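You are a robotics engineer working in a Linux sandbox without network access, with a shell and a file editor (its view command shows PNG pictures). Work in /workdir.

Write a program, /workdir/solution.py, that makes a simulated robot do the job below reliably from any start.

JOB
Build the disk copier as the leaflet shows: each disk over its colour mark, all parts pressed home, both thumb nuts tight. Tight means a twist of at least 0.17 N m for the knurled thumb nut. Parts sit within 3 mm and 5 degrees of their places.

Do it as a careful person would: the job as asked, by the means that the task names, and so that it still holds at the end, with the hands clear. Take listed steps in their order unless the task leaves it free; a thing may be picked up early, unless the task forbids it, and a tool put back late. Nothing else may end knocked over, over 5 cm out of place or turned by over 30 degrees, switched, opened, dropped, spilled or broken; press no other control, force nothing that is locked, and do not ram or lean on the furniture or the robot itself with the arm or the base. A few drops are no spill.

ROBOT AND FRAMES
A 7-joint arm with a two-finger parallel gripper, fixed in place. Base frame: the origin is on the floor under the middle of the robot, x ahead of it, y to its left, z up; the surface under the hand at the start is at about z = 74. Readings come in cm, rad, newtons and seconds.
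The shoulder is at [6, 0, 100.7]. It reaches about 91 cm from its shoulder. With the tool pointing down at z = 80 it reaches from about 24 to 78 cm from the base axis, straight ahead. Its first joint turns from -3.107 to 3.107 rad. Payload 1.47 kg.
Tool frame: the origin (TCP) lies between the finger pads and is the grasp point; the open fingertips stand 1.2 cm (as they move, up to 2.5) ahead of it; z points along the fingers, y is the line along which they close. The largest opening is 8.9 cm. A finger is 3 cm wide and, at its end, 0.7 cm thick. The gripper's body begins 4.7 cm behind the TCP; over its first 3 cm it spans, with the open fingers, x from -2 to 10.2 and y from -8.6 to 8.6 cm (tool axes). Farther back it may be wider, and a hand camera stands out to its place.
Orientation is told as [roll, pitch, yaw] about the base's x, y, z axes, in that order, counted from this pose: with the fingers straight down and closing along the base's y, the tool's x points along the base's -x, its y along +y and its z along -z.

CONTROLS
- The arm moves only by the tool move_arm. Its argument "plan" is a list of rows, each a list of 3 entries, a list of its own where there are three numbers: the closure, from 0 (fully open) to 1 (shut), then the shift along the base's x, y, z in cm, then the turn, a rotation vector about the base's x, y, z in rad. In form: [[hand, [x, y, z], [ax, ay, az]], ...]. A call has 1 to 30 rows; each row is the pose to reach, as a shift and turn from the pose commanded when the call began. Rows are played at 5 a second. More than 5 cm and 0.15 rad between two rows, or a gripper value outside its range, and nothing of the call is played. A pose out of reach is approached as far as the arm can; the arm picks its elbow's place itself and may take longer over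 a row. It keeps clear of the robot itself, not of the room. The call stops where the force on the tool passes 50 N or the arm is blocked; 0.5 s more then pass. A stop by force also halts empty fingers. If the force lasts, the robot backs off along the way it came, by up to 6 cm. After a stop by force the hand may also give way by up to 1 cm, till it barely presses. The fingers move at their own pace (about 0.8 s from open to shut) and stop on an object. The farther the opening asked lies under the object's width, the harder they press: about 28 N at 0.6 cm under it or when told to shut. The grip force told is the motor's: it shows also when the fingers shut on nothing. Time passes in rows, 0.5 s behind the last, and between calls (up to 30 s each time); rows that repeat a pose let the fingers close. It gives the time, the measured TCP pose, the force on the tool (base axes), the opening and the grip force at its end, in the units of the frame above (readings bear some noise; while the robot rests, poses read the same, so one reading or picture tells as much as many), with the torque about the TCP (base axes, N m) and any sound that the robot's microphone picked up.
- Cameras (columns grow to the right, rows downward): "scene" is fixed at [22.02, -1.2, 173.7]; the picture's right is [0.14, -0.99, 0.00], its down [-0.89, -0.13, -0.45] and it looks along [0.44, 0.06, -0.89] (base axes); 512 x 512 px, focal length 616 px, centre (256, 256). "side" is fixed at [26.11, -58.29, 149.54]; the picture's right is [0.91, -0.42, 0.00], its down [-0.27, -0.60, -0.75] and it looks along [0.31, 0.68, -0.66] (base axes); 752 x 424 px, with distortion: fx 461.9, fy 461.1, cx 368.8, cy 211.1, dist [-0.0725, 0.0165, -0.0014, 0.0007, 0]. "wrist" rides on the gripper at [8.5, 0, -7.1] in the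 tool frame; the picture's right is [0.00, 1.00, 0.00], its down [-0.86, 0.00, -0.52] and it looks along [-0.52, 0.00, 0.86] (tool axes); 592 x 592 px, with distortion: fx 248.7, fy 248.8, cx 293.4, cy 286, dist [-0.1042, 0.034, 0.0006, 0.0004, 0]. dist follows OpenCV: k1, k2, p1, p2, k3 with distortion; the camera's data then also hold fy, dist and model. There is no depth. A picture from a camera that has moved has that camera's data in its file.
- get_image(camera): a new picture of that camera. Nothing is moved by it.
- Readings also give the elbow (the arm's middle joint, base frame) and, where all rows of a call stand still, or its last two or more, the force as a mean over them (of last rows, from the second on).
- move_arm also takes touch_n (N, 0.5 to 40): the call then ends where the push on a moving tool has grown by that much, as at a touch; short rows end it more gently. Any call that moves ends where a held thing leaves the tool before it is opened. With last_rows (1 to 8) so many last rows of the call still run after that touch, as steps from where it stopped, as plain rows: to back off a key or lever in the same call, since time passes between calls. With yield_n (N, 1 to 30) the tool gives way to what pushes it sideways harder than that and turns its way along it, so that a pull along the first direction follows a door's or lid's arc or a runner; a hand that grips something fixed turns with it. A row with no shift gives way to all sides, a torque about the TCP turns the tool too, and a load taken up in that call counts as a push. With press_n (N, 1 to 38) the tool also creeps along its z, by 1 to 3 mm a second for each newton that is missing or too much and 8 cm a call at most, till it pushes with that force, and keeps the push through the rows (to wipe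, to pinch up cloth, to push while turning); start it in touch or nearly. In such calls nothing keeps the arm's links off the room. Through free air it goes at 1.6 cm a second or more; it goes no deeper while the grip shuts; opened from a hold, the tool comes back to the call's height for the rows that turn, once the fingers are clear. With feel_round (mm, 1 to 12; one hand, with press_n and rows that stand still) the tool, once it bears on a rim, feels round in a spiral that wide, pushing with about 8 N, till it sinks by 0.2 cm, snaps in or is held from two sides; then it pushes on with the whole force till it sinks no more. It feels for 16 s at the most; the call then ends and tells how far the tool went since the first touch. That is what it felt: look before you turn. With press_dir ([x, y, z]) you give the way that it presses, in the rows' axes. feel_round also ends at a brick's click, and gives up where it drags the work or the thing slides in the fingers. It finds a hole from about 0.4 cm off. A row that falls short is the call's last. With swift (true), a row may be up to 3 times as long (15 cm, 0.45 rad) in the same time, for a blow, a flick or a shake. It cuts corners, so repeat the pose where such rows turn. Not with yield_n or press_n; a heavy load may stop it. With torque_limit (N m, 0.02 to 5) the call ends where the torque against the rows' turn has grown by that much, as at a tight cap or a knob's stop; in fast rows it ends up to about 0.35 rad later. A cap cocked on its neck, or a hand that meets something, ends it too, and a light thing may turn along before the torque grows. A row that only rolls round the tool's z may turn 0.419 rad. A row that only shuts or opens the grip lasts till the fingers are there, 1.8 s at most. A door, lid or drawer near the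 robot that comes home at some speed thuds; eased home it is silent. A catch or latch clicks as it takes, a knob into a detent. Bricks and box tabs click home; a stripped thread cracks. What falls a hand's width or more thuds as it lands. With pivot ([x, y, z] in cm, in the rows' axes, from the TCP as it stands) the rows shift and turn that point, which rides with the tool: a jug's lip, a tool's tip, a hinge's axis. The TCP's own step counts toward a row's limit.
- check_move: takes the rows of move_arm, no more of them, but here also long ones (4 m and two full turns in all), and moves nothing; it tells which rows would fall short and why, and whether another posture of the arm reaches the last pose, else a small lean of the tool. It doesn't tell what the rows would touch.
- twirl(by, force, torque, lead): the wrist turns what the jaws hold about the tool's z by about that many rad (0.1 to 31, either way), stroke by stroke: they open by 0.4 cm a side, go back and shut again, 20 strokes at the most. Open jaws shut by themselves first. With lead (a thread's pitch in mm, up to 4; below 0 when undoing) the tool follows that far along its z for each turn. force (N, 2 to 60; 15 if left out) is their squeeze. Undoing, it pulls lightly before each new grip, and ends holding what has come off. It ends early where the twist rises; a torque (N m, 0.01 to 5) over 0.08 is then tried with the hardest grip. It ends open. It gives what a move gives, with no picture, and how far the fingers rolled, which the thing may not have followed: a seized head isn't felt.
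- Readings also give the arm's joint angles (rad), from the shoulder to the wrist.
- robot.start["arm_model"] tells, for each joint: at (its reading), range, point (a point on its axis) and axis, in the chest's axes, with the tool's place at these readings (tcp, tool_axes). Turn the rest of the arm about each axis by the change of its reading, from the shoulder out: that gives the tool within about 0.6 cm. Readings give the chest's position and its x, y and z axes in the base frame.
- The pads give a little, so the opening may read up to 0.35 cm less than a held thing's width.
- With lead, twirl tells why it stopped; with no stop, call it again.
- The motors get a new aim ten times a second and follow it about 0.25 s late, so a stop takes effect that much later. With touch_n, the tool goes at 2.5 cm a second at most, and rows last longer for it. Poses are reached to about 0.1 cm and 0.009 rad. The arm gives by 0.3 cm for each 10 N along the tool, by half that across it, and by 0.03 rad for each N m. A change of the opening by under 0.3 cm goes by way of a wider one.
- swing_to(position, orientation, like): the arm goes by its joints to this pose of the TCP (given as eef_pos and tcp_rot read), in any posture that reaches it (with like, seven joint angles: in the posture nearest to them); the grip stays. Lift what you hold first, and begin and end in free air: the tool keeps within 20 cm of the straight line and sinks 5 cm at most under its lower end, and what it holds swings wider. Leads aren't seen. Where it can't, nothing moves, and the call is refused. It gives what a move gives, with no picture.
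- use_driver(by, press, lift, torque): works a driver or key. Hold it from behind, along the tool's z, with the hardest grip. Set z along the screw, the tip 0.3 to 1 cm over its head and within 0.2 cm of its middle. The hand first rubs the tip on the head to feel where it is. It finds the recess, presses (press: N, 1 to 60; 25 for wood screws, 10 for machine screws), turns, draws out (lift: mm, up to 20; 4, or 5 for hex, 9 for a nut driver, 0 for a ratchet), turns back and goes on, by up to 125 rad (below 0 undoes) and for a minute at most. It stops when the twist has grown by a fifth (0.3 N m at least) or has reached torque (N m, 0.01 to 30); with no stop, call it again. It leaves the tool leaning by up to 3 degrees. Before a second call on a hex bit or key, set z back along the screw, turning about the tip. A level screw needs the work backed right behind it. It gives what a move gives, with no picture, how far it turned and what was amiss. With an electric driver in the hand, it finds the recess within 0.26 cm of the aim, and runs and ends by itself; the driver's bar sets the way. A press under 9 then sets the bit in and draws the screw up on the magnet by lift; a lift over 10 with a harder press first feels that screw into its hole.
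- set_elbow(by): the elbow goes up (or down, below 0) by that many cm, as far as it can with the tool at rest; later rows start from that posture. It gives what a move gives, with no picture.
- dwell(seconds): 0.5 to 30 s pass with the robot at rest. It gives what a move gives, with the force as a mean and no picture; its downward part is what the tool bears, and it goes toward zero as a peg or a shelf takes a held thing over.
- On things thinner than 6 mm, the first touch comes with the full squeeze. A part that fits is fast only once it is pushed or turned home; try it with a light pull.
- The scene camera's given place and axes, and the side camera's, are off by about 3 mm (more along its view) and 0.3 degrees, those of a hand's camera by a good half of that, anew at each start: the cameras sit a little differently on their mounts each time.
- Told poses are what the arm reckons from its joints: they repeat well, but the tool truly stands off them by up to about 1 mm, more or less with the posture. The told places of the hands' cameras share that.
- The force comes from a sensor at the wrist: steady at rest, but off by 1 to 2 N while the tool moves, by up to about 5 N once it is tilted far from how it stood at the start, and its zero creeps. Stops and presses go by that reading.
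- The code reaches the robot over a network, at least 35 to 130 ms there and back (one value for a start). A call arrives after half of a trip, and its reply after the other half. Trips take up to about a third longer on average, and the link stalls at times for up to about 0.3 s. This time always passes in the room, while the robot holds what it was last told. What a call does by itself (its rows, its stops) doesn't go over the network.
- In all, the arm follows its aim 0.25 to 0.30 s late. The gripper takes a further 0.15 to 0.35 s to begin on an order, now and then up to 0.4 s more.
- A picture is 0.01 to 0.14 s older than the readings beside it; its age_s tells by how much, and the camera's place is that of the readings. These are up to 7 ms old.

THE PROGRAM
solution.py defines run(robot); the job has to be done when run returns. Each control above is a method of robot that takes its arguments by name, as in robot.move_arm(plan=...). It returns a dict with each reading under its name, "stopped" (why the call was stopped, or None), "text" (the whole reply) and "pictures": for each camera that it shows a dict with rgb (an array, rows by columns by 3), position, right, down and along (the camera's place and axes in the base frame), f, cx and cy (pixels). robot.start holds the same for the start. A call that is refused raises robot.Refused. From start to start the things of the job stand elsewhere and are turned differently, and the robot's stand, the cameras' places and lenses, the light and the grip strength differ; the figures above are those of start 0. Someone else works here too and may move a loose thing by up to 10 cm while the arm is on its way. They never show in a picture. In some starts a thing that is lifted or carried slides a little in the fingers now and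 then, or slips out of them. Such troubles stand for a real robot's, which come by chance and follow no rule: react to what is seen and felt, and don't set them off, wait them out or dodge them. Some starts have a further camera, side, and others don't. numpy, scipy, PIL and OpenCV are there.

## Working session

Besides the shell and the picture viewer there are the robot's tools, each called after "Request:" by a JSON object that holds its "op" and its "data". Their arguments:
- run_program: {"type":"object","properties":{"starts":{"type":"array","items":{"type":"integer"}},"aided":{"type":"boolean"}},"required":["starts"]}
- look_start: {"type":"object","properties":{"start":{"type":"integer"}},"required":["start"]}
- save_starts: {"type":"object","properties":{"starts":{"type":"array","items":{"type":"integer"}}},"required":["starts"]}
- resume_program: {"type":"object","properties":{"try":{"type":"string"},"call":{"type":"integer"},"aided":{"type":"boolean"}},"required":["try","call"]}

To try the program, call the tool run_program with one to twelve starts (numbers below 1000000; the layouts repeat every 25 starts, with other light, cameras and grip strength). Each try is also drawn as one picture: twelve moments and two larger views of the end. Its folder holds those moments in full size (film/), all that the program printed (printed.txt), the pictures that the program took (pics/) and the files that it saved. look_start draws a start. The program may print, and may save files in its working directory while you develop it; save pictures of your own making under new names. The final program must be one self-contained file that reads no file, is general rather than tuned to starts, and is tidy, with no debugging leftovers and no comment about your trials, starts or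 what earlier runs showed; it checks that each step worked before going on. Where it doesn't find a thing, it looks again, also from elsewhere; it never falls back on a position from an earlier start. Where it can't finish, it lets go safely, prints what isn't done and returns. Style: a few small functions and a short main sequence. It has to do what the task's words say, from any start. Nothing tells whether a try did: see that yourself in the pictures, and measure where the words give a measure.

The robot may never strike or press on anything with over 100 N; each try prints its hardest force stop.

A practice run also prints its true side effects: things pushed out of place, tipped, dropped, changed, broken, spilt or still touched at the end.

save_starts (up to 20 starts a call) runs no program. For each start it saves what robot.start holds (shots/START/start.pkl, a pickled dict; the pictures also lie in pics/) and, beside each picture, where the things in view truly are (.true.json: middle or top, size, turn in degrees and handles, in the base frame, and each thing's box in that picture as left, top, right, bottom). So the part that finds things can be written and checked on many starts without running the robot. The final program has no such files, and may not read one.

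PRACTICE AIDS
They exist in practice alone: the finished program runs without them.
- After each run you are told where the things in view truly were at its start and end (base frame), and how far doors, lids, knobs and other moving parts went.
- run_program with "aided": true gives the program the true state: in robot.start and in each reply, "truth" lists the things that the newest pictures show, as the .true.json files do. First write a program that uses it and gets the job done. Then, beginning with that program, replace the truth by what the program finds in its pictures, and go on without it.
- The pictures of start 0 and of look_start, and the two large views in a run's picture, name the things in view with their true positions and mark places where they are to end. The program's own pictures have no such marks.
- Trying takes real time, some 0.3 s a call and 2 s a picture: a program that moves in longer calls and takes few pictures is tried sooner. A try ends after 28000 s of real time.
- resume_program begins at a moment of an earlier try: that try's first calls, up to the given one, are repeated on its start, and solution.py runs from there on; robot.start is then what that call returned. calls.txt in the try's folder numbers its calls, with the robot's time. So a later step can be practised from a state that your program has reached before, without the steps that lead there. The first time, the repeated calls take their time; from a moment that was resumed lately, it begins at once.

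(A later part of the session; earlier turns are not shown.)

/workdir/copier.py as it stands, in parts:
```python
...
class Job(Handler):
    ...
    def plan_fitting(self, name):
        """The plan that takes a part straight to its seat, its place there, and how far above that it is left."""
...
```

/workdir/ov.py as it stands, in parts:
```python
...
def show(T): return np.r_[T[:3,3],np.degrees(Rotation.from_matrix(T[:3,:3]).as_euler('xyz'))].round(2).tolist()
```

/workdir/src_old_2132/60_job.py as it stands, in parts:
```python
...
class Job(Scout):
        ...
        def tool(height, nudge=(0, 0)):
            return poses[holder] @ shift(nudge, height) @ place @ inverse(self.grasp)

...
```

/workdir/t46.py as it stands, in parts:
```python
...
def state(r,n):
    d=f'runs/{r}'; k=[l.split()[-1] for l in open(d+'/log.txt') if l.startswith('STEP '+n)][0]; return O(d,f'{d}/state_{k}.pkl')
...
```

```bash
cd /workdir && cat src/60_job.py src/70_main.py
```

```text
# ---------------------------------------------------------------- handling

NUDGES = [0.075 * np.sqrt(k) * np.array([np.cos(2.4 * k), np.sin(2.4 * k)]) for k in range(22)]
Goal = namedtuple("Goal", "holder place depth")      # a pose in a holder's frame, at the bottom of a slot that deep


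class Handler(Scout):
    """Takes parts, carries them and leaves them."""

    def __init__(self, robot):
        super().__init__(robot)
        self.origin, self.width = None, 0      # where the held part came from, and the opening that holds it
        self.missed = []      # tool poses in which the fingers did not get a part

    def plan(self, name, grasps, goals, drawbacks, rise):
        """The best way to carry a part; it shuns grasps that have failed."""
        for missed in self.missed:
            tool = inverse(self.bench.poses[name]) @ missed
            grasps = [(width, tools, hold + 3 * nearly(tools, tool, 1.5, 0.4)) for width, tools, hold in grasps]
        return plan_carry(self.linkage, self.bench, name, grasps, goals, drawbacks, rise)

    def pick(self, name, plan):
        """Looks at a part from above and from close by, and lifts it with the planned grasp."""
        arm, poses = self.arm, self.bench.poses
        self.travel(self.overhead(poses[name] @ plan.tool))
        arm.open(plan.width + REACH_IN)
        far = arm.look()
        self.sight(name, [far], 0.3)
        grip = poses[name] @ plan.tool
        self.travel(shift(0, 0, span(SHAPES[name].solid.at(poses[name]))[1] + 1 - apply(grip, 2.6 * Z)[2]) @ grip)
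        near = arm.look()
        if name in LOOSE:
            self.sight(name, [near], 0.15)
        self.sight(name, [far, near], 0.15)
        grip = poses[name] @ plan.tool
        if not arm.move(grip, 1.0, touch_n=6):
            arm.open(0)
        if arm.closure < 1 or abs(arm.opening - plan.width) > 0.4:
            self.missed.append(grip)
            raise Trouble(f"the fingers did not get the {name}")
        error = inverse(grip) @ arm.pose
        tool = plan.tool @ shift(error[:3, 3] * (1, 0, 1)) @ turn(rotation_between(np.eye(4), error) * Y)
        self.held, self.grasp, self.width = name, inverse(tool), arm.opening
        self.origin, self.bench.holders[name] = (poses[name], self.bench.holders[name]), None
        must(arm.rise(2.5, 0.8))

    def check_grasp(self, view):
        """Finds where the part is in the fingers, in case it has slid or swung."""
        shape, tool = SHAPES[self.held], self.arm.pose
        side, closing, along = tool[:3, :3].T
        ways = np.array([[*0.04 * closing, 0, 0, 0], [*0.04 * side, 0, 0, 0], [0, 0, 0.04, *0.005 * along],
                         [0, 0, 0.6, 0, 0, 0], [*0.3 * side, 0, 0, 0], [0, 0, 0, *0.1 * closing]])
        still, slid, swung = (fit(shape, tool @ self.grasp, [view], self.bench.solids(self.held), ways[:count],
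                                  apply(tool, 1.5 * Z)) for count in (3, 4, 6))
        if max(still.share, slid.share, swung.share) < 0.34 and still.count:
            raise Trouble(f"the {self.held} does not show in the fingers as it should")
        if swung.share > max(1.35 * still.share, 1.35 * slid.share, 0.5):
            self.grasp = inverse(tool) @ swung.pose
        elif slid.share > 1.12 * still.share:
            self.slide((slid.pose - tool @ self.grasp)[2, 3])
        return still, slid, swung

    def slide(self, rise):
        self.grasp = inverse(self.arm.pose) @ shift(0, 0, rise) @ self.arm.pose @ self.grasp

    def tool_over(self, goal, height, nudge=(0, 0)):
        return self.bench.poses[goal.holder] @ shift(nudge, height) @ goal.place @ inverse(self.grasp)

    def height_over(self, goal):
        return (self.arm.pose @ self.grasp - self.bench.poses[goal.holder] @ goal.place)[2, 3]

    def aim_at(self, holder, doubt):
        """Looks at the held part and at what it is to go into, unless it hides that."""
        view = self.arm.look()
        self.check_grasp(view)
        if self.held != "top bar":
            self.confirm(holder, [view], loose(doubt, 0.05 * doubt, 0.001))

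    def hover(self, goal):
        """Carries the held part to just above a slot, taking aim on the way."""
        self.travel(self.overhead(self.tool_over(goal, goal.depth)))
        self.aim_at(goal.holder, 0.3)
        self.travel(self.tool_over(goal, goal.depth + 3.5))
        if self.arm.move(self.tool_over(goal, goal.depth + 1.5), 0.5, touch_n=6):
            must(self.arm.rise(1.5))
        self.aim_at(goal.holder, 0.1)

    def touch(self, goal, nudge, start=1.5):
        """Lets the held part down a little way into a slot; tells whether it met something."""
        self.arm.move(self.tool_over(goal, goal.depth + start, nudge), touch_n=6)
        return self.arm.move(self.tool_over(goal, goal.depth - 0.7, nudge), 0.25, touch_n=4)

    def sidle(self, goal, nudge):
        """Leads a disk in corner first, pushing a wall that leans inward out of its way; tells whether it met something."""
        arm, corner = self.arm, shift(0, 3.5, 0)
        tilted = goal._replace(place=goal.place @ corner @ turn(-0.17 * X) @ inverse(corner))
        arm.move(self.tool_over(tilted, goal.depth + 1, nudge - 0.5 * Y[:2]), 1.5, touch_n=6)
        if arm.rise(-1.45, 0.25, touch_n=4):
            return True
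        arm.move(self.tool_over(tilted, goal.depth - 0.45, nudge + 0.45 * Y[:2]), 0.1, touch_n=2.5)
        pivot = arm.aim @ self.grasp @ corner @ shift(0.4 * Z)
        upright = pivot @ turn(0.17 * X) @ inverse(pivot) @ arm.aim
        return arm.move(upright, 0.2, touch_n=4) or arm.move(self.tool_over(goal, goal.depth - 0.7, nudge), 0.1, touch_n=4)

    def goes_in(self, goal, nudge, enter, slack, force):
        """Tries once to push the held part down its slot, and takes it back up if it stays higher than the slack."""
        arm, heard = self.arm, self.arm.snaps
        if not enter(goal, nudge) and self.height_over(goal) > 1:
            arm.rise(0.7 - self.height_over(goal), 0.4, touch_n=8)
        if self.height_over(goal) < 0.9 and arm.snaps == heard:
            arm.rise(-self.height_over(goal) - (0.6 if force else 0), 0.15, touch_n=force or 5)
        if arm.snaps > heard or self.height_over(goal) < slack:
            return True
        must(arm.rise(goal.depth + 1.5 - self.height_over(goal), 1.5))
        return False

    def feel_slide(self, goal):
        """Touches the held part down beside its slot, to learn how far it has slid in the fingers."""
        must(self.arm.rise(2.5, 1.5))
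        if self.touch(goal, (0, 0.7 * np.sign(goal.place[1, 3] + 0.1)), 4):
            self.slide(goal.depth - self.height_over(goal))
            must(self.arm.rise(1.5))

    def lower(self, goal, force):
        """Puts the held part into a slot, and pushes it on to the bottom with a force; it feels for the way in."""
        self.hover(goal)
        if self.goes_in(goal, (0, 0), self.touch, 0.2, force):
            return
        if goal.depth > 1:
            self.feel_slide(goal)
        enter = self.sidle if goal.depth > 5 else self.touch
        for nudge in NUDGES:
            if goal.depth < 1:
                self.aim_at(goal.holder, 0.1)
            if self.goes_in(goal, nudge, enter, np.clip(goal.depth - 0.7, 0.2, 0.9), force):
                return
        raise Trouble(f"the {self.held} does not go in")

    def release(self, pose, holder=None):
        """Leaves the held part at a pose, and lifts the fingers over it."""
        name, self.held = self.held, None
        self.arm.open(self.arm.opening + LET_GO)
        self.bench.put(name, pose, holder)
        must(self.arm.rise(span(SHAPES[name].solid.at(pose))[1] + 2 - apply(self.arm.aim, 2.6 * Z)[2], 1.5))

    def set_down(self, pose, holder=None):
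        """Leaves the held part in a holder's slot, or on what lies under the pose."""
        if holder in ("rack", "tray"):
            place = inverse(self.bench.poses[holder]) @ pose
            self.lower(Goal(holder, place, SLAB - place[2, 3]), 4)
        else:
            self.travel(shift(0, 0, 1.5) @ pose @ inverse(self.grasp))
            self.check_grasp(self.arm.look())
            self.arm.move(shift(0, 0, -0.7) @ pose @ inverse(self.grasp), 0.25, touch_n=3)
        self.release(pose, holder)

    def set_aside(self, name):
        """Leaves a part in its slot, or else on a free spot, upright if that can be done; tells whether it could."""
        sag = 0.6 if name in NUTS else 0      # a nut is so low that the fingertips may meet the table first
        for goals, holder in resting_places(self.bench, name, self.shoulder):
            drawbacks = np.zeros(len(goals)) if holder else righting_costs(self.linkage, self.bench, name, goals)
            goals, drawbacks = goals[drawbacks < np.inf], drawbacks[drawbacks < np.inf]
            plan = self.plan(name, grasps_of(name), shift(0, 0, sag) @ goals, drawbacks, 3)
            if plan.cost < np.inf:
                self.pick(name, plan)
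                self.set_down(goals[plan.goal], holder)
                self.sight(name, [self.arm.look()], 0.4)
                return True
        return False

    def press(self, name):
        """Presses on a part's top with the shut fingertips; tells how far above its seat it stays."""
        arm, seat = self.arm, self.bench.seat(name)
        tools = np.array([seat @ turn(k * PI / 4 * Z) @ DOWN @ turn(lean * axis)
                          for k in range(8) for axis in (X, Y) for lean in np.arange(-4, 5) * 0.12])
        tips = box(1.5, 0.7, (fingertip(0), fingertip(0))).corners() @ tools[:, :3, :3].swapaxes(1, 2)
        lowest = tips[..., 2:] < tips[..., 2:].min(1, keepdims=True) + 0.01
        tools[:, :3, 3] = apply(seat, top_of(SHAPES[name])) - (tips * lowest).sum(1) / lowest.sum(1)
        costs = tightness(self.linkage, tools, hand_solid(0), 3, self.bench.solids(name)) + lean_cost(tools)
        if costs.min() == np.inf:
            raise Trouble(f"the fingers cannot press the {name}")
        tool = tools[np.argmin(costs + 0.1 * np.linalg.norm(rotation_between(arm.aim, tools), axis=1))]
        self.travel(self.overhead(tool))
        arm.open(0)
        self.travel(shift(0, 0, 2.5) @ tool)
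        arm.rise(-3, 0.3, touch_n=4)
        arm.rise(-2.5, 0.15, touch_n=20)
        left = arm.pose[2, 3] - tool[2, 3]
        must(arm.move(shift(0, 0, 2.5) @ tool))
        return left

    def let_go(self):
        """Puts back what the fingers still hold, or else sets it down where it is, and lifts the hand clear."""
        arm = self.arm
        if self.held and arm.opening > self.width - 0.15:
            try:
                self.set_down(*self.origin)
            except Trouble:
                if self.held and arm.opening > self.width - 0.15:
                    arm.rise(TABLE - arm.aim[2, 3], 0.4, touch_n=4)
        if self.held:
            self.lost = arm.pose @ self.grasp
            self.bench.forget(self.held)
        self.held = None
        arm.open(arm.opening + LET_GO)
        arm.rise(5, 1.5)
        self.travel(self.overhead(arm.aim))


# ---------------------------------------------------------------- the job

AWKWARD = 7      # a plan that costs more than this is worth a new grasp on the way
ATTEMPTS = 6


class Job(Handler):
    """Fits the parts to the base."""

    def plan_fitting(self, name):
        """The plan that takes a part straight to its seat, its place there, and how far above that it is left."""
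        seat = self.bench.seats[name]
        choices = [(flat(*seat[:4]) @ alike, early) for alike in SHAPES[name].alike for early in sorted({0, seat.glides})]
        goals = np.array([self.bench.poses["base"] @ shift(0, 0, early) @ place for place, early in choices])
        grasps = turning_grasps() if name in NUTS else grasps_of(name)
        plan = self.plan(name, grasps, goals, [early for _, early in choices], seat.mouth - seat.z + 2)
        return plan, *choices[plan.goal or 0]

    def make_way(self, name):
        """Stands a part where it can be taken better, or else one of its neighbours; tells whether it could."""
        return any(self.set_aside(other) for other in [name] * self.bench.astray(name) + self.bench.neighbours(name, 10))

    def prepare(self, name):
        """Moves loose parts till there is a good way to take a part to its seat, and returns that way."""
        for moves in range(6):
            riders = [other for other in self.bench.neighbours(name, 0.6) if name == "top bar"
                      and span(SHAPES[other].solid.at(self.bench.poses[other]))[1] > TABLE + RESTS + 0.4]
            plan, place, early = self.plan_fitting(name)
            awkward = plan.cost == np.inf or (plan.cost > AWKWARD and self.bench.astray(name) and moves < 2)
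            if not (riders or awkward) or not self.make_way([*riders, name][0]):
                break
        if plan.cost == np.inf:
            raise Trouble(f"the fingers cannot get at the {name}")
        return plan, place, early

    def bring(self, name):
        """Takes a part to its seat and leaves it there."""
        seat = self.bench.seats[name]
        for _ in range(3):
            plan, place, early = self.prepare(name)
            self.pick(name, plan)
            if name not in NUTS:
                force = 0 if early else 12 if seat.snaps else 5
                self.lower(Goal("base", shift(0, 0, early) @ place, seat.mouth - seat.z - early), force)
            elif not self.start_thread(seat):
                self.set_down(*self.origin)
                self.bench.poses[name] = self.bench.poses[name] @ shift(1.2 * Z) @ turn(PI * X)      # it is upside down
                continue
            return self.release(self.bench.poses["base"] @ place, "base")
        raise Trouble(f"the {name} takes the thread neither way up")

    def wound_back(self, tool):
        """A pose of the tool, turned about its own axis so that the wrist has room for a stroke."""
        tools = np.array([tool @ turn(k * PI / 12 * Z) for k in range(24)])
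        return tools[np.argmin(abs(self.linkage.solve(tools)[0][:, 6] + 1.3))]

    def start_thread(self, seat):
        """Sets the held nut on its stud and turns it till it withstands a light pull; False if it just slides over the stud."""
        arm, base = self.arm, self.bench.poses["base"]
        place = inverse(base) @ self.wound_back(base @ flat(*seat[:4]) @ inverse(self.grasp)) @ self.grasp
        goal = Goal("base", flat(*seat[:3], heading(place[:3, 0])), seat.mouth - seat.z)
        self.hover(goal)
        for nudge in NUDGES:
            must(arm.move(self.tool_over(goal, goal.depth + 0.8, nudge)))
            arm.move(self.tool_over(goal, -0.1, nudge), 0.15, touch_n=4)
            if self.height_over(goal) < 0.25 and not arm.rise(1.5, 0.15, touch_n=6):
                return False
            turned = twist((arm.aim @ self.grasp)[:3, 3], np.array([0, 0, -0.1, 0, 0, -2.6])) @ arm.aim
            must(arm.move(turned))
            if arm.rise(0.8, 0.1, touch_n=3):
                must(arm.move(shift(0, 0, 0.05) @ turned))
                return True
        raise Trouble(f"the {self.held} does not take the thread")

    def tighten(self, name):
        """Runs a nut down its stud till the twist rises, and pulls it up well over the twist asked for."""
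        arm, seat = self.arm, self.bench.seat(name)
        for turns in (4, 2, 2, 2, 2):
            tool = self.wound_back(seat @ shift(0, 0, 0.2 + fingertip(2.4) + PITCH * turns) @ DOWN)
            arm.open(2.4 + REACH_IN)
            self.travel(shift(0, 0, 3) @ tool)
            must(arm.move(tool, 1.0, touch_n=6))
            tight = "twist" in (arm.twirl(2 * PI * turns, lead=10 * PITCH, torque=0.22) or "")
            if tight:
                arm.twirl(2.0, lead=10 * PITCH, torque=0.3)
            arm.open(2.4 + REACH_IN)
            must(arm.rise(3.5, 1.5))
            if tight:
                return
        raise Trouble(f"the {name} does not get tight")

    def stands_proud(self, name):
        """Looks whether a part stands higher than its seat; it is trouble if it is not there at all."""
        match = self.refit(name, [self.arm.look()], loose(0.05, 0.01, 0.4, 0.005))
        if match.share < 0.35:
            raise Trouble(f"the {name} does not show in its seat")
        return (match.pose - self.bench.seat(name))[2, 3] > 0.3

    def secure(self, name, heard):
        """Makes sure that a part in its seat is home: heard to snap, seen to be down, pressed or screwed tight."""
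        if name in NUTS:
            self.tighten(name)
            if self.stands_proud(name):
                raise Trouble(f"the {name} has not gone down")
        elif self.arm.snaps == heard and (self.bench.seats[name].snaps or self.stands_proud(name)):
            if abs(self.press(name)) > 0.25 and self.arm.snaps == heard:
                raise Trouble(f"the {name} does not go home")

    def install(self, name):
        """Fits a part; after trouble it lets go, looks where things are and tries again."""
        heard = self.arm.snaps
        for attempt in range(ATTEMPTS):
            try:
                if attempt:
                    self.let_go()
                    self.look_again(name)
                if not self.bench.fitted(name):
                    self.bring(name)
                return self.secure(name, heard)
            except Trouble as trouble:
                print(f"Trouble with the {name}: {trouble}.")
        raise Trouble(f"the {name} could not be fitted")


def run(robot):
    job, undone = Job(robot), list(SEATS)
    try:
        job.get_bearings()
        while undone:
            job.install(undone[0])
            undone.pop(0)
        print("The copier is built, and both nuts are tight.")
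    except Trouble as trouble:
        print(f"Stopped, since {trouble}. Not done: {', '.join(undone)}.")
    try:
        job.let_go()
    except Trouble as trouble:
        print(f"The hand is not clear: {trouble}.")
```

```bash
cd /workdir && cat t46.py && cat src/50_plan.py
```

```text
"""offline: can fallen parts be taken to seat or home?"""
from dx import *
import pickle,sys,time,warnings; warnings.simplefilter('ignore')
class O(Job):
    def __init__(s,d,f):
        s.bench=pickle.load(open(f,'rb'))[0]; s.linkage=Linkage(pickle.load(open(f'shots/{int(d[-3:])%25}/start.pkl','rb'))); s.shoulder=s.linkage.points[0]; s.missed=[]
        s.arm=type('A',(),{'look':lambda s:None})()
    def pick(s,n,p): s.n=n; print('      ',n,round(p.cost,1),show(p.tool@DOWN),end=' -> ')
    def set_down(s,pose,h=None): s.bench.put(s.n,pose,h); print(show(pose),h)
    def sight(s,*a): pass
def state(r,n):
    d=f'runs/{r}'; k=[l.split()[-1] for l in open(d+'/log.txt') if l.startswith('STEP '+n)][0]; return O(d,f'{d}/state_{k}.pkl')
def drop(o,n,rng,atts):
    b=o.bench; home=b.poses[n][:3,3]; obs=b.solids(n)
    for _ in range(3000):
        xy=home[:2]+rng.normal(size=2)*9; A=turn(rng.uniform(-PI,PI)*Z)@ATTITUDES[rng.choice(atts)]
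        z=TABLE+30-ray_hits(np.r_[xy,TABLE+30][None],-Z,obs)[0]
        if z>TABLE+2: continue
        p=resting(SHAPES[n],np.r_[xy,z],A); s=SHAPES[n].solid.at(shift(0.05*Z)@p)
        if gap(s.poses[None],s.halves,obs)[0]>0: return p
if __name__=='__main__':
  rng=np.random.default_rng(1)
  for n,atts in (('yellow disk',[3,4]),('inner memory',[3,4]),('dust filter',[3,4]),('boot stick',[3,4]),('front wall',[1,2]),('fan',[3,4])):
    for r in sys.argv[1:]:
      for t in range(3):
        o=state(r,n); p=drop(o,n,rng,atts); o.bench.put(n,p); t0=time.time()
        a=o.plan_fitting(n)[0]
        h=np.inf
        if n in o.bench.slots:
            hp=o.bench.home(n)[0]; goals=np.array([hp@k for k in SHAPES[n].alike]); h=o.plan(n,grasps_of(n),goals,np.zeros(len(goals)),3).cost
        print(n,r,show(p),'seat',round(a.cost,1),'home',round(h,1),round(time.time()-t0),flush=True)
# ---------------------------------------------------------------- planning

REACH_IN, LET_GO = 0.8, 0.5      # how much wider than a part the fingers open to take it and to leave it


class Bench:
    """What is known of the things on the table; holders tells what each part stands in, slots where it came from."""

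    def __init__(self):
        self.poses, self.holders, self.slots, self.seats = {}, {}, {}, dict(SEATS)

    def solids(self, *without):
        things = [SHAPES[name].solid.at(pose) for name, pose in self.poses.items() if name not in without]
        return union([box(150, 150, (TABLE - 5, TABLE)), *things])

    def middle(self):
        """The frame on the table halfway from the rack to the tray."""
        rack, tray = self.poses["rack"], self.poses["tray"]
        return flat(*(rack + tray)[:2, 3] / 2, TABLE, heading((tray - rack)[:3, 3]))

    def seat(self, name):
        return self.poses["base"] @ flat(*self.seats[name][:4])

    def home(self, name):
        holder, slot = self.slots[name]
        return self.poses[holder] @ slot, holder

    def fitted(self, name):
        return self.holders.get(name) == "base"

    def astray(self, name):
        """Whether a part lies about, with no slot or out of it."""
        return name in LOOSE or self.holders[name] is None

    def put(self, name, pose, holder=None):
        self.poses[name], self.holders[name] = pose, holder

    def forget(self, *names):
        for name in names:
            self.poses.pop(name, None)
            self.holders.pop(name, None)

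    def neighbours(self, name, reach):
        """The loose parts within reach of a part, nearest first."""
        solid = SHAPES[name].solid.at(self.poses[name])
        gaps = {other: distances(SHAPES[other].solid.at(self.poses[other]).corners(), solid).min()
                for other in LOOSE if other != name and not self.fitted(other)}
        return sorted((other for other in gaps if gaps[other] < reach), key=gaps.get)

    def correct(self, name, pose):
        """Moves a thing together with all that stands in it."""
        change = pose @ inverse(self.poses[name])
        for other in self.poses:
            if name in (other, self.holders.get(other)):
                self.poses[other] = change @ self.poses[other]


def pinches(solid, axis, weight):
    """Ways to pinch a solid along an axis: its width, the tool's poses, and how poor a hold each one is."""
    low, high = solid.corners().min(0), solid.corners().max(0)
    half, closing = (high - low) / 2, np.eye(3)[axis]
    pad = np.array([(u, 0, -v) for u in np.arange(-1.35, 1.5, 0.3) for v in np.arange(0.1, 4.0, 0.2)])
    tips = []
    for angle in np.arange(48) * PI / 24:
        along = turn(angle * closing)[:3, :3] @ (X if axis == 2 else Z)
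        side = np.cross(closing, along)
        deep, wide = abs(along) @ half, abs(side) @ half
        depths = [d for d in (0.6, 0.8, 1.0, 1.25, 1.5, 1.8, 2.2, 2.6, 3.1, 3.7, 4.4, 5.2) if d < 2 * deep + 0.7]
        offsets = [s * k for s in (0.25, 0.5, 0.8, 1.1, 1.5, 2, 2.6, 3.4) if s < wide + 0.9 for k in (-1, 1)]
        pose = frame((low + high) / 2 - deep * along, [side, closing, along])
        tips += [pose @ shift(offset, 0, depth) for offset in [0] + offsets for depth in depths]
    tips = np.array(tips)
    touching = (distances(pad @ tips[:, :3, :3].swapaxes(1, 2) + tips[:, None, :3, 3], solid) == 0).any(-1)
    tips, touching = tips[touching.sum(1) > 3], touching[touching.sum(1) > 3]
    shares = touching / touching.sum(1, keepdims=True)
    middles = shares @ pad
    spread = np.sqrt(shares @ (pad ** 2).sum(1) - (middles ** 2).sum(1))
    lever = np.linalg.norm((np.einsum("nij,nj->ni", tips[:, :3, :3], middles) + tips[:, :3, 3] - weight)[:, :2], axis=1)
    depth = (touching * -pad[:, 2]).max(1) + 0.1
    length = depth + (touching * (pad[:, 2] + 9)).max(1) - 8.9
    edge_on = half[axis] < 0.5
    hold = (0.8 + 0.7 * lever) / spread + 1 / depth + 1 / length + 0.4 * middles[:, 0] ** 2 + 1.5 * edge_on
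    tools = tips @ shift(0, 0, -fingertip(2 * half[axis]))
    return 2 * half[axis], np.concatenate([tools @ flip for flip in HALF_TURNS]), np.tile(hold, 2)


def lean_cost(tools):
    lean = np.arccos(np.clip(-tools[..., 2, 2], -1, 1))
    level = np.arcsin(np.clip(abs(tools[..., 2, 1]), 0, 1))
    return np.where((lean < 1.2) & (level < 0.9), lean + 2 * lean ** 2 + 3 * level, np.inf)


def tightness(linkage, tools, hand, rise, obstacles):
    """How cramped the arm is at each of the tool's poses and above them; inf where it cannot be there."""
    joints, margin = linkage.solve(tools)
    margin = np.minimum(margin, linkage.solve(shift(0, 0, rise) @ tools)[1])
    costs, able = np.full(len(tools), np.inf), margin > 0.04
    room = np.minimum(gap(tools[able, None] @ hand.poses, hand.halves, obstacles),
                      gap(linkage.link_poses(joints[able]), linkage.links.halves, obstacles) - 0.5)
    eyes, tips = (tools[able] @ LENS)[:, :3, 3], (tools[able] @ shift(3 * Z))[:, :3, 3]
    hidden = ray_hits(eyes + 2 * Z, tips - eyes, obstacles, -0.4) < 0.8
    cramp = 5 * np.maximum(0.3 - margin[able], 0) + 8 * np.maximum(0.55 - room, 0) ** 2 + hidden
    costs[able] = np.where(room > 0.08, cramp, np.inf)
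    for height in (4, 8, 12):
        able = np.flatnonzero(costs < np.inf)
        costs[able[gap(shift(0, 0, height) @ tools[able, None] @ hand.poses, hand.halves, obstacles, 0.1) < 0.08]] = np.inf
    return costs


def grasps_of(name):
    shape = SHAPES[name]
    grasps = [pinches(solid, axis, middle_of(shape)) for solid, axis in shape.grips]
    if name in NUTS:
        return [(width, np.concatenate([k @ tools for k in shape.alike]), np.tile(hold, len(shape.alike)))
                for width, tools, hold in grasps]
    return grasps


def turning_grasps():
    """The grasps in which a nut lies on the tool's axis."""
    tools = np.array([flat(0, 0, 0.2 + fingertip(2.4), k * PI / 12) @ DOWN for k in range(24)])
    return [(2.4, tools, np.zeros(24))]


Plan = namedtuple("Plan", "cost tool width goal")      # tool: its pose in the part's frame; goal: a number


def plan_carry(linkage, bench, name, grasps, goals, drawbacks, rise):
    """The best grasp with which a part can be taken from where it is to one of the goals."""
    shape, now, obstacles = SHAPES[name], bench.poses[name], bench.solids(name)
    best = Plan(np.inf, None, 0, None)
    for width, tools, hold in grasps:
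        taking, leaving = hand_solid(width, width + REACH_IN), hand_solid(width, width + LET_GO)
        snug = hand_solid(width + 0.1)
        hold = hold + lean_cost(now @ tools)
        tools, hold = tools[hold < best.cost], hold[hold < best.cost]
        pairs = hold[:, None] + lean_cost(goals @ tools[:, None]) + drawbacks
        order, pick = np.argsort(pairs, axis=None), np.full(len(tools), np.nan)
        for first in range(0, len(order), 150):
            batch = order[first:first + 150]
            if pairs.flat[batch[0]] >= best.cost:
                break
            grasp, goal = np.divmod(batch, len(goals))
            new = np.unique(grasp[np.isnan(pick[grasp])])
            if len(new):
                fits = gap(tools[new, None] @ snug.poses, snug.halves, shape.solid) > 0
                pick[new] = np.where(fits, tightness(linkage, now @ tools[new], taking, 4, obstacles), np.inf)
            costs = pairs.flat[batch] + pick[grasp]
            hopeful = costs < best.cost
            if hopeful.any():
                costs[hopeful] += tightness(linkage, goals[goal[hopeful]] @ tools[grasp[hopeful]], leaving, rise, obstacles)
                k = costs.argmin()
                if costs[k] < best.cost:
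                    best = Plan(costs[k], tools[grasp[k]], width, goal[k])
    return best


def free_spots(bench, name, shoulder):
    """A few points with much room round them, on the tray and on the table between it and the rack."""
    spots = np.r_[apply(bench.middle(), list(itertools.product(range(-16, 17, 2), range(-16, 5, 2), [0]))),
                  apply(bench.poses["tray"], list(itertools.product((-3, 0, 3), range(-9, 1, 3), [SLAB])))]
    things = bench.solids(name)
    higher = things.corners()[:, 2].reshape(-1, 8).max(1) > spots[:, 2:] + 0.2
    room = np.where(higher, distances(spots + 0.5 * Z, things), np.inf).min(1)
    merit = np.minimum(room, 10) - 0.1 * abs(np.linalg.norm((spots - shoulder)[:, :2], axis=1) - 52)
    chosen = []
    for k in np.argsort(-merit):
        if not chosen or merit[k] > 2.5 and np.linalg.norm(spots[k] - chosen, axis=1).min() > 7:
            chosen.append(spots[k])
    return chosen[:6]


def steady(shape, attitude):
    """Whether a shape stays as it is laid down in an attitude."""
    corners = apply(attitude, shape.solid.corners() - middle_of(shape))
    feet = corners[corners[:, 2] < corners[:, 2].min() + 0.1, :2]
    return min(feet.max(0).min(), -feet.min(0).max()) > 0.45


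def resting_places(bench, name, shoulder):
    """Groups of poses in which a part may be left, with their holder: its slot, upright, on its side, upside down."""
    shape = SHAPES[name]
    if name in bench.slots:
        pose, holder = bench.home(name)
        yield pose @ np.array(shape.alike), holder
    spots, spins = free_spots(bench, name, shoulder), shape.alike[:3 if name in NUTS else 1]
    for attitudes in (ATTITUDES[:1], ATTITUDES[1:5], ATTITUDES[5:]):
        ways = [turn(k * PI / 4 * Z) @ attitude @ spin
                for attitude in attitudes if steady(shape, attitude) for spin in spins for k in range(8)]
        if ways:
            yield np.array([resting(shape, spot, way) for spot in spots for way in ways]), None


def righting_costs(linkage, bench, name, poses):
    """How cramped the arm would be on taking a part from each of the poses so as to stand it up; inf where it has no room."""
    shape, obstacles = SHAPES[name], bench.solids(name)
    costs = np.where(gap(shift(0.3 * Z) @ poses[:, None] @ shape.solid.poses, shape.solid.halves, obstacles) > 0.1, 0, np.inf)
    if poses[0, 2, 2] > 0.9:
        return costs
    tools = [flat(*apply(pose, top_of(shape))[:2], apply(pose, middle_of(shape))[2], heading(pose[:3, 2] + 0.01 * pose[:3, 0]))
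             @ turn(0.9 * Y) @ shift(4.3 * Z) @ DOWN @ flip for pose in poses for flip in HALF_TURNS]
    return costs + tightness(linkage, np.array(tools), hand_solid(3, 4), 4, obstacles).reshape(-1, 2).min(1)


def raised(linkage, pose, level):
    """The pose lifted to a level, and drawn in as far as it takes to reach it there."""
    inward = unit((linkage.points[0] - pose[:3, 3]) * (1, 1, 0))
    poses = np.array([shift(k * inward + max(level - pose[2, 3], 0) * Z) @ pose for k in range(0, 30, 2)])
    return poses[np.argmax(linkage.solve(poses)[1] > 0.02)]


def plan_way(linkage, start, wrist, end, carried, obstacles):
    """Poses that lead the tool, with the solid that it carries, clear of the obstacles to the end; wrist: the last joint now."""
    best, lowest = None, min(start[2, 3], end[2, 3])
    for level in lowest + np.arange(0, 45, 4):
        a, b = raised(linkage, start, level), raised(linkage, end, level)
        ends, margins = linkage.solve(np.array([a, b]))
        if margins.min() < -0.9:
            continue
        ends[0, 6] = wrist + wrap(ends[0, 6] - wrist)
        for count in range(1, 150):
            joints = np.linspace(*ends, count + 1)
            swing = linkage.tools(joints)
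            if (np.linalg.norm(np.diff(swing[:, :3, 3], axis=0), axis=1).max() < 4.5
                    and np.linalg.norm(rotation_between(swing[:-1], swing[1:]), axis=1).max() < 0.14):
                break
        up, down = line(start, a), line(b, end)
        sides = np.concatenate([up, down])
        room = min(gap(swing[:, None] @ carried.poses, carried.halves, obstacles, 3).min(),
                   gap(linkage.link_poses(joints), linkage.links.halves, obstacles, 3).min(),
                   3 + 20 * gap(sides[:, None] @ carried.poses, carried.halves, obstacles).min())
        if best is None or room > best[0]:
            best = room, np.concatenate([up, swing[1:-1], [b], down])
        if room > 2.9:
            break
    if best is None or best[0] < 0.5:
        raise Trouble("there is no clear way for the arm")
    return best[1]
```

```bash
cd /workdir && cat src/55_scout.py
```

```text
# ---------------------------------------------------------------- looking round

HIGH = 31      # a height of the tool over the table at which it clears all that stands there
ALL_ROUND = (0.8, 2.4, 3.9, 5.5)


def viewpoint(target, distance, yaw, lean=0.0):
    """The tool's pose from which the hand's camera has a point in the middle of its picture."""
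    return shift(target) @ turn(yaw * Z) @ DOWN @ turn(lean * Y) @ shift(-apply(LENS, distance * Z))


def solve_mount(views, fits, base):
    """The camera's offset and the one pose of the base that agree best with its poses in the views."""
    points = np.array(list(itertools.product((-11, -4, 4, 11), (-4.5, 4.5), (0, 3))) + [(-12, 0, 13), (12, 0, 13)])
    seen = [view.project(apply(pose, points)) for view, pose in zip(views, fits)]

    def poses(x):
        return shift(x[:3]) @ turn(x[3:6]), base @ flat(x[6], x[7], 0, x[8])

    def errors(x):
        mount, pose = poses(x)
        misses = [view.correct(mount).project(apply(pose, points)) - pixels for view, pixels in zip(views, seen)]
        return np.r_[np.ravel(misses), x[:3] / (0.2, 0.2, 0.5), x[3:6] / 0.004]

    return poses(optimize.least_squares(errors, np.zeros(9), loss="soft_l1", f_scale=0.5).x)


class Scout:
    """Moves the arm through free air and finds things."""

    def __init__(self, robot):
        self.arm, self.bench, self.white = Arm(robot), Bench(), None
        self.linkage = self.arm.linkage
        self.shoulder = self.linkage.points[0]
        self.held, self.grasp = None, None      # the part in the hand, and its pose in the tool frame
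        self.lost = None      # the last known pose of a part that has gone missing
        scene = View(robot.start["pictures"]["scene"])
        self.centre = scene.eye + scene.pose[:3, 2] * (TABLE - scene.eye[2]) / scene.pose[2, 2]

    def carried(self):
        hand = hand_solid(self.arm.opening)
        return union([hand, SHAPES[self.held].solid.at(self.grasp)]) if self.held else hand

    def travel(self, pose):
        """Goes to a pose through free air; where the arm falls short, it goes on from a better posture."""
        arm = self.arm
        for _ in range(3):
            stopped = arm.follow(plan_way(self.linkage, arm.aim, arm.joints[6], pose, self.carried(), self.bench.solids(self.held)))
            must(stopped != OUT_OF_REACH and stopped)
            arm.settle()
            if not stopped:
                break
        must(stopped)

    def overhead(self, pose):
        """The tool's pose raised till all that it carries is higher than the posts."""
        lowest = span(self.carried().at(pose))[0]
        return raised(self.linkage, pose, pose[2, 3] + TABLE + STUD_TOP + 1.5 - lowest)

    def look_round(self, target, distance, sides, *without):
        """Views of a point from some sides, told from the way out from the robot, as far as the arm gets there."""
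        views, hand, obstacles = [], self.carried(), self.bench.solids(self.held)
        ways = sorted(itertools.product((1, 1.25, 1.5), (0, -0.3, 0.3), (0, 0.25, 0.5, -0.25, -0.45)),
                      key=lambda way: 2 * way[0] + 0.5 * abs(way[1]) + abs(way[2]))
        for side in heading(target - self.shoulder) + np.array(sides):
            poses = np.array([viewpoint(target, k * distance, side + yaw, lean) for k, yaw, lean in ways])
            eyes = (poses @ LENS)[:, :3, 3]
            clear = ray_hits(eyes, target - eyes, self.bench.solids(self.held, *without)) > 0.93
            joints, margins = self.linkage.solve(poses)
            room = np.minimum(gap(poses[:, None] @ hand.poses, hand.halves, obstacles, 3),
                              gap(self.linkage.link_poses(joints), self.linkage.links.halves, obstacles, 3))
            for pose in poses[clear & (margins > 0.1) & (room > 2.9)][:1]:
                self.travel(pose)
                views.append(self.arm.look())
        return views

    def sweep(self, radius):
        """Views from an arc high over the place that the scene camera looks at."""
        views = []
        for angle in heading(self.centre - self.shoulder) + 0.3 * np.arange(-3, 4):
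            self.travel(flat(*self.shoulder[:2], TABLE + HIGH, angle) @ flat(radius, 0, 0, PI / 2) @ DOWN)
            views.append(self.arm.look())
        self.white = white_of(views)
        return views

    def sights(self, colour, views, *without):
        """The views with their layers for a colour; what is known and is no mere floor is left out of them."""
        covers = [SHAPES[name].solid.at(pose) for name, pose in self.bench.poses.items()
                  if name not in ("rack", "tray", "top bar", "bar rests", *without)]
        return [(view, colour_layers(view, colour, self.white, covers)) for view in views]

    def colour_order(self, views, places, *without):
        """For each of the disks' colours the place that has it, and how clearly they show."""
        table = np.array([colour_at(places, self.sights(colour, views, *without)).mean(1) for colour in DISK_COLOURS])
        order = optimize.linear_sum_assignment(-table)[1]
        return order, table[range(6), order].mean()

    def refit(self, name, views, doubt, searches=(1.0, 0.3)):
        if self.held:
            self.bench.poses[self.held] = self.arm.pose @ self.grasp
        return fit(SHAPES[name], self.bench.poses[name], views, self.bench.solids(name), doubt, searches=searches)

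    def shown_at(self, name, pose, views, least):
        """The pose, near the given one, at which the views show a part's edges and some of its colour; None if they do not."""
        shape, others = SHAPES[name], self.bench.solids(name)
        match = fit(shape, pose, views, others, sliding(shape, pose, 0.1, (0.15, 0.15, 0.4)))
        points = apply(match.pose, probes(shape)[2])
        tints = np.concatenate([sample(layers, view.project(points))[view.shows(points, others), 0]
                                for view, layers in self.sights(shape.colour, views, *self.bench.poses)])
        return match.pose if match.share > least and tints.sum() > 0.05 * len(tints) else None

    def confirm(self, name, views, doubt):
        """Corrects a thing's pose from the views; it is trouble if they do not show it there."""
        match = self.refit(name, views, doubt)
        if match.share < 0.35:
            raise Trouble(f"the {name} is not where it was")
        self.bench.correct(name, match.pose)

    def sight(self, name, views, slack):
        """Corrects a part's pose from the views, by way of the rack or tray if it stands in one."""
        holder = self.bench.holders.get(name)
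        if holder in ("rack", "tray"):
            self.confirm(holder, views, loose(slack, 0.05 * slack, 0.001))
            self.confirm(name, views, loose(0.05, 0.002, 0.01, 0.005))
        else:
            self.confirm(name, views, loose(slack, 0.15 * slack))

    def find_standing(self, name, views, centre, reach, floor=TABLE, part=None):
        """The two ways round in which a large flat thing, or a part of it, may stand where its colour shows."""
        shape = SHAPES[name] if part is None else SHAPES[name]._replace(solid=part)
        points = lattice(centre, reach, [floor - centre[2, 3] + 2 * shape.solid.halves[0, 2]], 1.0)
        pose, merit = search(shape, self.sights(shape.colour, views), points, self.bench.solids(name), shift(floor * Z))
        if merit < 0.35:
            raise Trouble(f"the {name} was not found")
        middle = shape.solid.poses[0]
        return [pose @ middle @ half @ inverse(middle) for half in HALF_TURNS]

    def find_holders(self, views):
        """Finds the tray and the rack, and what stands in their slots."""
        bench, dots = self.bench, np.outer(np.linspace(-0.5, 0.5, 5), Y)
        stick = apply(SLOTS["boot stick"][1], top_of(SHAPES["boot stick"]) + dots)[None]
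        tabs = np.array([apply(slot, top_of(SHAPES["red disk"]) + dots) for slot in DISK_SLOTS])
        purple = self.sights("purple", views)
        bench.put("tray", max(self.find_standing("tray", views, shift(self.centre), 55),
                              key=lambda pose: colour_at(apply(pose, stick), purple).mean()))
        bench.put("rack", max(self.find_standing("rack", views, shift(self.centre), 55, part=RACK_FRONT),
                              key=lambda pose: self.colour_order(views, apply(pose, tabs))[1]))
        for name in ("tray", "rack"):
            self.confirm(name, views, loose(0.6, 0.04, 0.001))
        order, clearness = self.colour_order(views, apply(bench.poses["rack"], tabs))
        if clearness < 0.35:
            raise Trouble("the disks were not found")
        disks = {f"{colour} disk": ("rack", DISK_SLOTS[k]) for colour, k in zip(DISK_COLOURS, order)}
        bench.slots.update({**SLOTS, **disks})
        for name in bench.slots:
            bench.put(name, *bench.home(name))

    def find_base(self, views):
        fits = [fit(SHAPES["base"], pose, views, self.bench.solids("base"), loose(0.6, 0.04, 0.001))
                for pose in self.find_standing("base", views, self.bench.middle(), 30)]
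        best = max(fits, key=lambda match: match.share + self.colour_order(views, apply(match.pose, MARKS))[1])
        self.bench.put("base", best.pose)

    def find_bar(self, views):
        bench = self.bench
        bench.put("top bar", self.find_standing("top bar", views, bench.middle(), 30, TABLE + RESTS)[0], "bar rests")
        self.confirm("top bar", views, loose(0.6, 0.04))
        bench.put("bar rests", bench.poses["top bar"])
        bench.slots["top bar"] = ("bar rests", np.eye(4))

    def find_others(self, names, views):
        """Finds things that are no part of the job, where they are there, so as to keep clear of them."""
        middle = self.bench.middle()
        for name in names:
            shape, yaws = SHAPES[name], heading(middle[:3, 0]) + np.array([-1, 1]) * (PI if name == "cell holder" else 0.3)
            points = lattice(middle, 75, [13], 1.5) if name in LEAFLETS else lattice(middle @ shift(50, 0, 0), 22, [1.5], 0.7)
            pose, merit = search(shape, self.sights(shape.colour, views), points, self.bench.solids(), shift(TABLE * Z), yaws)
            if merit > (0.35 if name in LEAFLETS else 0.25):
                self.bench.put(name, pose)

    def calibrate(self):
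        """Finds how the hand's camera sits on its mount, from views of the base all round."""
        base = self.bench.poses["base"]
        views = self.look_round(apply(base, 3 * Z), 28, (0.6, 1.8, 3.1, 4.3, 5.5), "base")
        fits = [self.refit("base", [view], loose(0.5, 0.03, 0.3, 0.01)) for view in views]
        clear = [(view, match.pose) for view, match in zip(views, fits) if match.share > 0.4]
        if len(clear) < 3:
            raise Trouble("the base does not show clearly")
        self.arm.mount, self.bench.poses["base"] = solve_mount(*zip(*clear), base)
        return views

    def guess(self, name, views, barred):
        """The point at which a part most likely lies: anywhere on the bench, or ever farther round where it was lost."""
        shape, bar, others = SHAPES[name], self.bench.poses["bar rests"], union([self.bench.solids(), *barred])
        sights = self.sights(shape.colour, views)
        if name in LOOSE:
            points = lattice(self.bench.middle() @ shift(12, -4, 0), (43, 32), (0.7, 1.7, 2.7), 0.7)
        else:
            points = lattice(shift(self.lost[:2, 3], TABLE), 5 + 7 * len(barred), (0.7, 2.3, 4.5, 7), 0.7)
        found = [search(shape, sights, points, others)]
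        if name == "power module":      # it hardly shows on the dark bar
            found.append(search(shape, sights, lattice(bar, (13, 2.4), [1.5], 0.3), others, shift(0, 0, bar[2, 3] + 0.6)))
        return apply(max(found, key=lambda entry: entry[1])[0], middle_of(shape))

    def identify(self, names, spot, views):
        """Which of some parts of one colour lies at a spot, and how; None if none of them does."""
        sights, solids = self.sights(SHAPES[names[0]].colour, views), self.bench.solids()
        starts = lattice(shift(spot + 0.6 * Z), 0.7, [0], 0.7).reshape(-1, 3)
        floors = np.unique((starts[:, 2] - ray_hits(starts, -Z, solids)).round(1))
        found = {name: locate(SHAPES[name], spot, sights, solids, floors) for name in names}
        name = max(found, key=lambda name: found[name][0])
        merit, pose = found[name]
        if merit > 1.25 or name not in LOOSE and self.shown_at(name, pose, views, 0.62) is not None:
            return name, pose
        return None

    def find_loose(self, names, views):
        """Finds parts that lie about, by their colours in the views, and makes sure of each from close by."""
        missing, barred = list(names), [cylinder(24, (TABLE - 5, TABLE + HIGH))]
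        while missing and len(barred) < 7:
            shape = SHAPES[missing[0]]
            spot = self.guess(missing[0], views, barred)
            close = self.look_round(spot, min(15.5 + 2.2 * shape.solid.halves.max(), 29), ALL_ROUND)
            alike = [name for name in missing if SHAPES[name].colour == shape.colour and name != NUTS[NUTS[0] in missing]]
            found = self.identify(alike, spot, close) if close else None
            if found:
                self.bench.put(*found)
                missing.remove(found[0])
            else:
                barred.append(box(1.5, 1.5, 5).at(shift(spot)))
                views = close + (self.overview() if missing[0] in LOOSE else views)
        if missing:
            raise Trouble(f"the {missing[0]} was not found")

    def overview(self):
        """Views of the whole bench from above."""
        places = apply(self.bench.middle(), [(-4, -12, 0), (-4, 10, 0), (16, 10, 0), (36, 12, 0), (36, -12, 0), (16, -14, 0)])
        return [view for k, place in enumerate(places) for view in self.look_round(place + 3 * Z, 32, [(0.7, -0.7)[k % 2]])]

    def find_parts(self, views):
        """Finds anew the loose parts that are not yet fitted; the fan may stand in a slot of the tray."""
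        bench, slot = self.bench, self.bench.poses["tray"] @ FAN_SLOT
        names = [name for name in LOOSE if not bench.fitted(name)]
        bench.forget(*names)
        if "fan" in names and colour_at(lattice(slot, (0, 2), (3, 4, 5), 1), self.sights("black", views)).mean() > 0.55:
            bench.put("fan", slot, "tray")
        self.find_loose([name for name in names if name not in bench.poses], views)

    def read_marks(self, views):
        order, clearness = self.colour_order(views, apply(self.bench.poses["base"], MARKS), "base")
        if clearness < 0.3:
            raise Trouble("the colour marks do not show")
        for colour, k in zip(DISK_COLOURS, order):
            self.bench.seats[f"{colour} disk"] = SEATS[f"{colour} disk"]._replace(x=DISK_X[k])

    def survey(self, radius):
        """Finds all the things of the job."""
        self.arm.open(WIDEST)
        self.travel(raised(self.linkage, self.arm.aim, TABLE + HIGH))
        self.bench = Bench()
        views = self.sweep(radius)
        for find in (self.find_holders, self.find_bar, self.find_base):
            find(views)
        self.find_others(LEAFLETS, views)
        close = self.calibrate()
        self.read_marks(close)
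        views = [view.correct(self.arm.mount) for view in views + close] + self.overview()
        for name in ("tray", "rack", "top bar"):
            self.confirm(name, views, loose(0.3, 0.02, 0.001))
        self.find_others(("battery", "cell holder"), views)
        self.find_parts(views)

    def get_bearings(self):
        """Surveys the bench, and again from elsewhere if something is not found."""
        for radius in (56, 50, 61):
            try:
                return self.survey(radius)
            except Trouble as trouble:
                print(f"Looking again: {trouble}.")
        raise Trouble("the things of the job were not all found")

    def find_moved(self, name, views):
        """Makes sure of a large thing's pose, and looks for it round about if it is not there."""
        shape, was = SHAPES[name], self.bench.poses[name]
        if self.refit(name, views, loose(0.5, 0.03, 0.001)).share < 0.35:
            inside = [other for other, holder in self.bench.holders.items() if holder == name]
            points = lattice(was, 14, [2 * shape.solid.halves[0, 2]], 1.0)
            sights, others = self.sights(shape.colour, views, name, *inside), self.bench.solids(name, *inside)
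            self.bench.correct(name, search(shape, sights, points, others, was, (-0.8, 0.8))[0])
        self.confirm(name, views, loose(0.6, 0.04, 0.001))

    def look_for(self, name, pose, holder):
        """Looks from several sides whether a part is at a pose, or near it, and notes it there if so; returns the views."""
        self.bench.put(name, pose, holder)
        views = self.look_round(apply(pose, top_of(SHAPES[name])), 22, ALL_ROUND, name)
        self.bench.forget(name)
        pose = self.shown_at(name, pose, views, 0.54) if views else None
        if pose is not None:
            self.bench.put(name, pose, holder)
        return views

    def look_again(self, name):
        """Finds out where things are now, and a part that has given trouble above all."""
        bench, views = self.bench, self.overview()
        for large in ("base", "tray", "rack"):
            self.find_moved(large, views)
        self.lost = bench.poses.get(name, self.lost)
        bench.forget(name)
        for pose, holder in ([] if name in LOOSE else [bench.home(name)]) + [(bench.seat(name), "base")]:
            if name not in bench.poses and np.linalg.norm((pose - self.lost)[:2, 3]) < 15:
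                views = views + self.look_for(name, pose, holder)
        if name not in bench.poses and name not in LOOSE:
            self.find_loose([name], views)
        self.find_parts(views)
```

```bash
cd /workdir && cat > t59.py <<'EOF'
from t46 import *
for r in sys.argv[1:]:
    for n in ('power module','heat sink','inner memory','fan','boot stick','dust filter','front wall','red disk','white disk','top bar'):
        try: o=state(r,n)
        except Exception as e: print(r,n,'no state',e); continue
        t0=time.time(); p,place,early=o.plan_fitting(n)
        print(r,n,'cost',round(p.cost,1),'w',round(p.width,2),'tool',show(p.tool@DOWN) if p.tool is not None else None,'early',early,round(time.time()-t0,1),flush=True)
EOF
grep -n "^SEATS" -A24 src/20_parts.py | cut -c1-200; (python3 t59.py 026_start404 > /tmp/a1.txt 2>&1 & python3 t59.py 026_start420 > /tmp/a2.txt 2>&1 & python3 t59.py 026_start414 > /tmp/a3.txt 2>&1 & wait); cat /tmp/a[123].txt
```

```text
22:SEATS = {
23-    "power module": Seat(9.8, -2.8, 2.7, 0, 3.1, True), "heat sink": Seat(9.8, 2.8, 2.7, 0, 3.1, True),
24-    "outer memory": Seat(7.5, 0, 2.7, 0, 3.2, True), "inner memory": Seat(5.6, 0, 2.7, 0, 3.2, True),
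25-    "fan": Seat(-7.43, 0, 2.5, 0, 3.7),
26-    "boot stick": Seat(-11.35, -3.41, 2.7, 0, 3.3, True), "dust filter": Seat(-9.82, 0, 2.5, 0, 3.85),
27-    "back wall": Seat(-0.77, 3.72, 1.1, 0, 2.5), "front wall": Seat(-0.77, -3.72, 1.1, PI, 2.5),
28-    **{f"{colour} disk": Seat(x, 0, 3.12, 0, 9.9, True, 1.3) for colour, x in zip(DISK_COLOURS, DISK_X)},
29-    "top bar": Seat(0, 0, POST_TOP, 0, STUD_TOP, False, 0.6),
30-    "left nut": Seat(-POST_X, 0, POST_TOP + 0.6, 0, STUD_TOP),
31-    "right nut": Seat(POST_X, 0, POST_TOP + 0.6, 0, STUD_TOP),
32-}
33-
34-
35-def edges_of(*solids):
36-    return np.concatenate([outline(solid) for solid in solids])
37-
38-
39-def patch(x, y, z, half_x, half_y):
40-    return box((x - half_x, x + half_x), (y - half_y, y + half_y), (z, z))
41-
42-
43-def face_ring(radius, x, z):
44-    return ring(radius, 0, z, x, 16)[..., [2, 0, 1]]
45-
46-
026_start404 power module cost 4.2 w 3.0 tool [0.61, 0.0, 3.61, 0.0, -7.5, -180.0] early 0 3.0
026_start404 heat sink cost 3.6 w 2.4 tool [-0.32, 0.0, 3.42, 0.0, -7.5, 0.0] early 0 2.0
026_start404 inner memory cost 3.6 w 6.8 tool [-0.5, 0.0, 3.46, 0.0, 0.0, 0.0] early 0 1.0
026_start404 fan cost 1.8 w 6.0 tool [0.03, 0.0, 5.13, 0.0, -7.5, -180.0] early 0 2.3
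026_start404 boot stick cost 3.7 w 1.64 tool [1.01, 0.0, 4.65, -0.0, -15.0, 180.0] early 0 2.1
026_start404 dust filter cost 3.9 w 2.12 tool [-0.0, 0.0, 8.87, 0.0, -7.5, -180.0] early 0 4.1
026_start404 front wall cost 2.6 w 0.8 tool [-0.0, -0.2, 6.11, 0.0, 0.0, 0.0] early 0 0.7
026_start404 red disk cost 2.1 w 7.0 tool [-0.0, 0.0, 9.7, 0.0, 0.0, -180.0] early 0 1.4
026_start404 white disk cost 2.1 w 7.0 tool [0.8, 0.0, 9.3, 0.0, 0.0, -180.0] early 0 1.7
026_start404 top bar cost 9.5 w 4.78 tool [-2.32, 0.0, 2.58, 0.0, 7.5, -180.0] early 0 1.6
026_start420 power module cost 3.8 w 2.2 tool [-0.0, 0.59, 3.48, 0.0, 7.5, 90.0] early 0 1.7
026_start420 heat sink cost inf w 0 tool None early 0 1.9
026_start420 inner memory cost 3.6 w 6.8 tool [-0.5, 0.0, 3.46, 0.0, 0.0, 0.0] early 0 1.1
026_start420 fan cost 2.2 w 6.0 tool [-0.5, 0.0, 5.94, 0.0, 0.0, -180.0] early 0 2.8
026_start420 boot stick cost 3.7 w 1.64 tool [1.01, 0.0, 4.65, -0.0, -15.0, 180.0] early 0 2.8
026_start420 dust filter cost 3.9 w 2.12 tool [0.0, 0.0, 8.87, 0.0, -7.5, 0.0] early 0 4.4
026_start420 front wall cost 2.6 w 0.8 tool [-0.0, -0.2, 6.11, 0.0, 0.0, 0.0] early 0 0.6
026_start420 red disk cost 2.1 w 7.0 tool [-0.0, 0.0, 9.7, 0.0, 0.0, -180.0] early 0 1.4
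026_start420 white disk cost 2.5 w 7.0 tool [1.06, 0.0, 9.22, 0.0, -7.5, -180.0] early 0 1.9
026_start420 top bar cost 12.0 w 4.78 tool [4.17, 0.0, 2.74, -0.0, -15.0, 180.0] early 0 1.4
026_start414 power module cost 3.8 w 2.2 tool [0.0, -0.59, 3.48, -0.0, 7.5, -90.0] early 0 1.8
026_start414 heat sink cost 3.6 w 2.4 tool [-0.6, 0.0, 3.64, 0.0, 7.5, -180.0] early 0 2.7
026_start414 inner memory cost 3.6 w 6.8 tool [-0.5, 0.0, 3.46, 0.0, 0.0, 0.0] early 0 1.1
026_start414 fan cost 1.8 w 6.0 tool [-0.03, 0.0, 5.13, 0.0, -7.5, 0.0] early 0 3.0
026_start414 boot stick cost 4.0 w 0.78 tool [-0.0, 0.45, 4.47, 0.0, -15.0, -90.0] early 0 2.6
026_start414 dust filter cost 3.9 w 2.12 tool [-0.0, 0.0, 8.87, 0.0, -7.5, -180.0] early 0 4.5
026_start414 front wall cost 2.6 w 0.8 tool [-0.0, -0.2, 6.11, 0.0, 0.0, 0.0] early 0 0.8
026_start414 red disk cost 2.1 w 7.0 tool [-0.0, 0.0, 9.7, 0.0, 0.0, 0.0] early 0 1.8
026_start414 white disk cost 2.1 w 7.0 tool [0.8, 0.0, 9.3, 0.0, 0.0, -180.0] early 0 1.7
026_start414 top bar cost 5.8 w 4.78 tool [-0.0, 0.0, 2.36, 0.0, 0.0, 0.0] early 0 1.3
```

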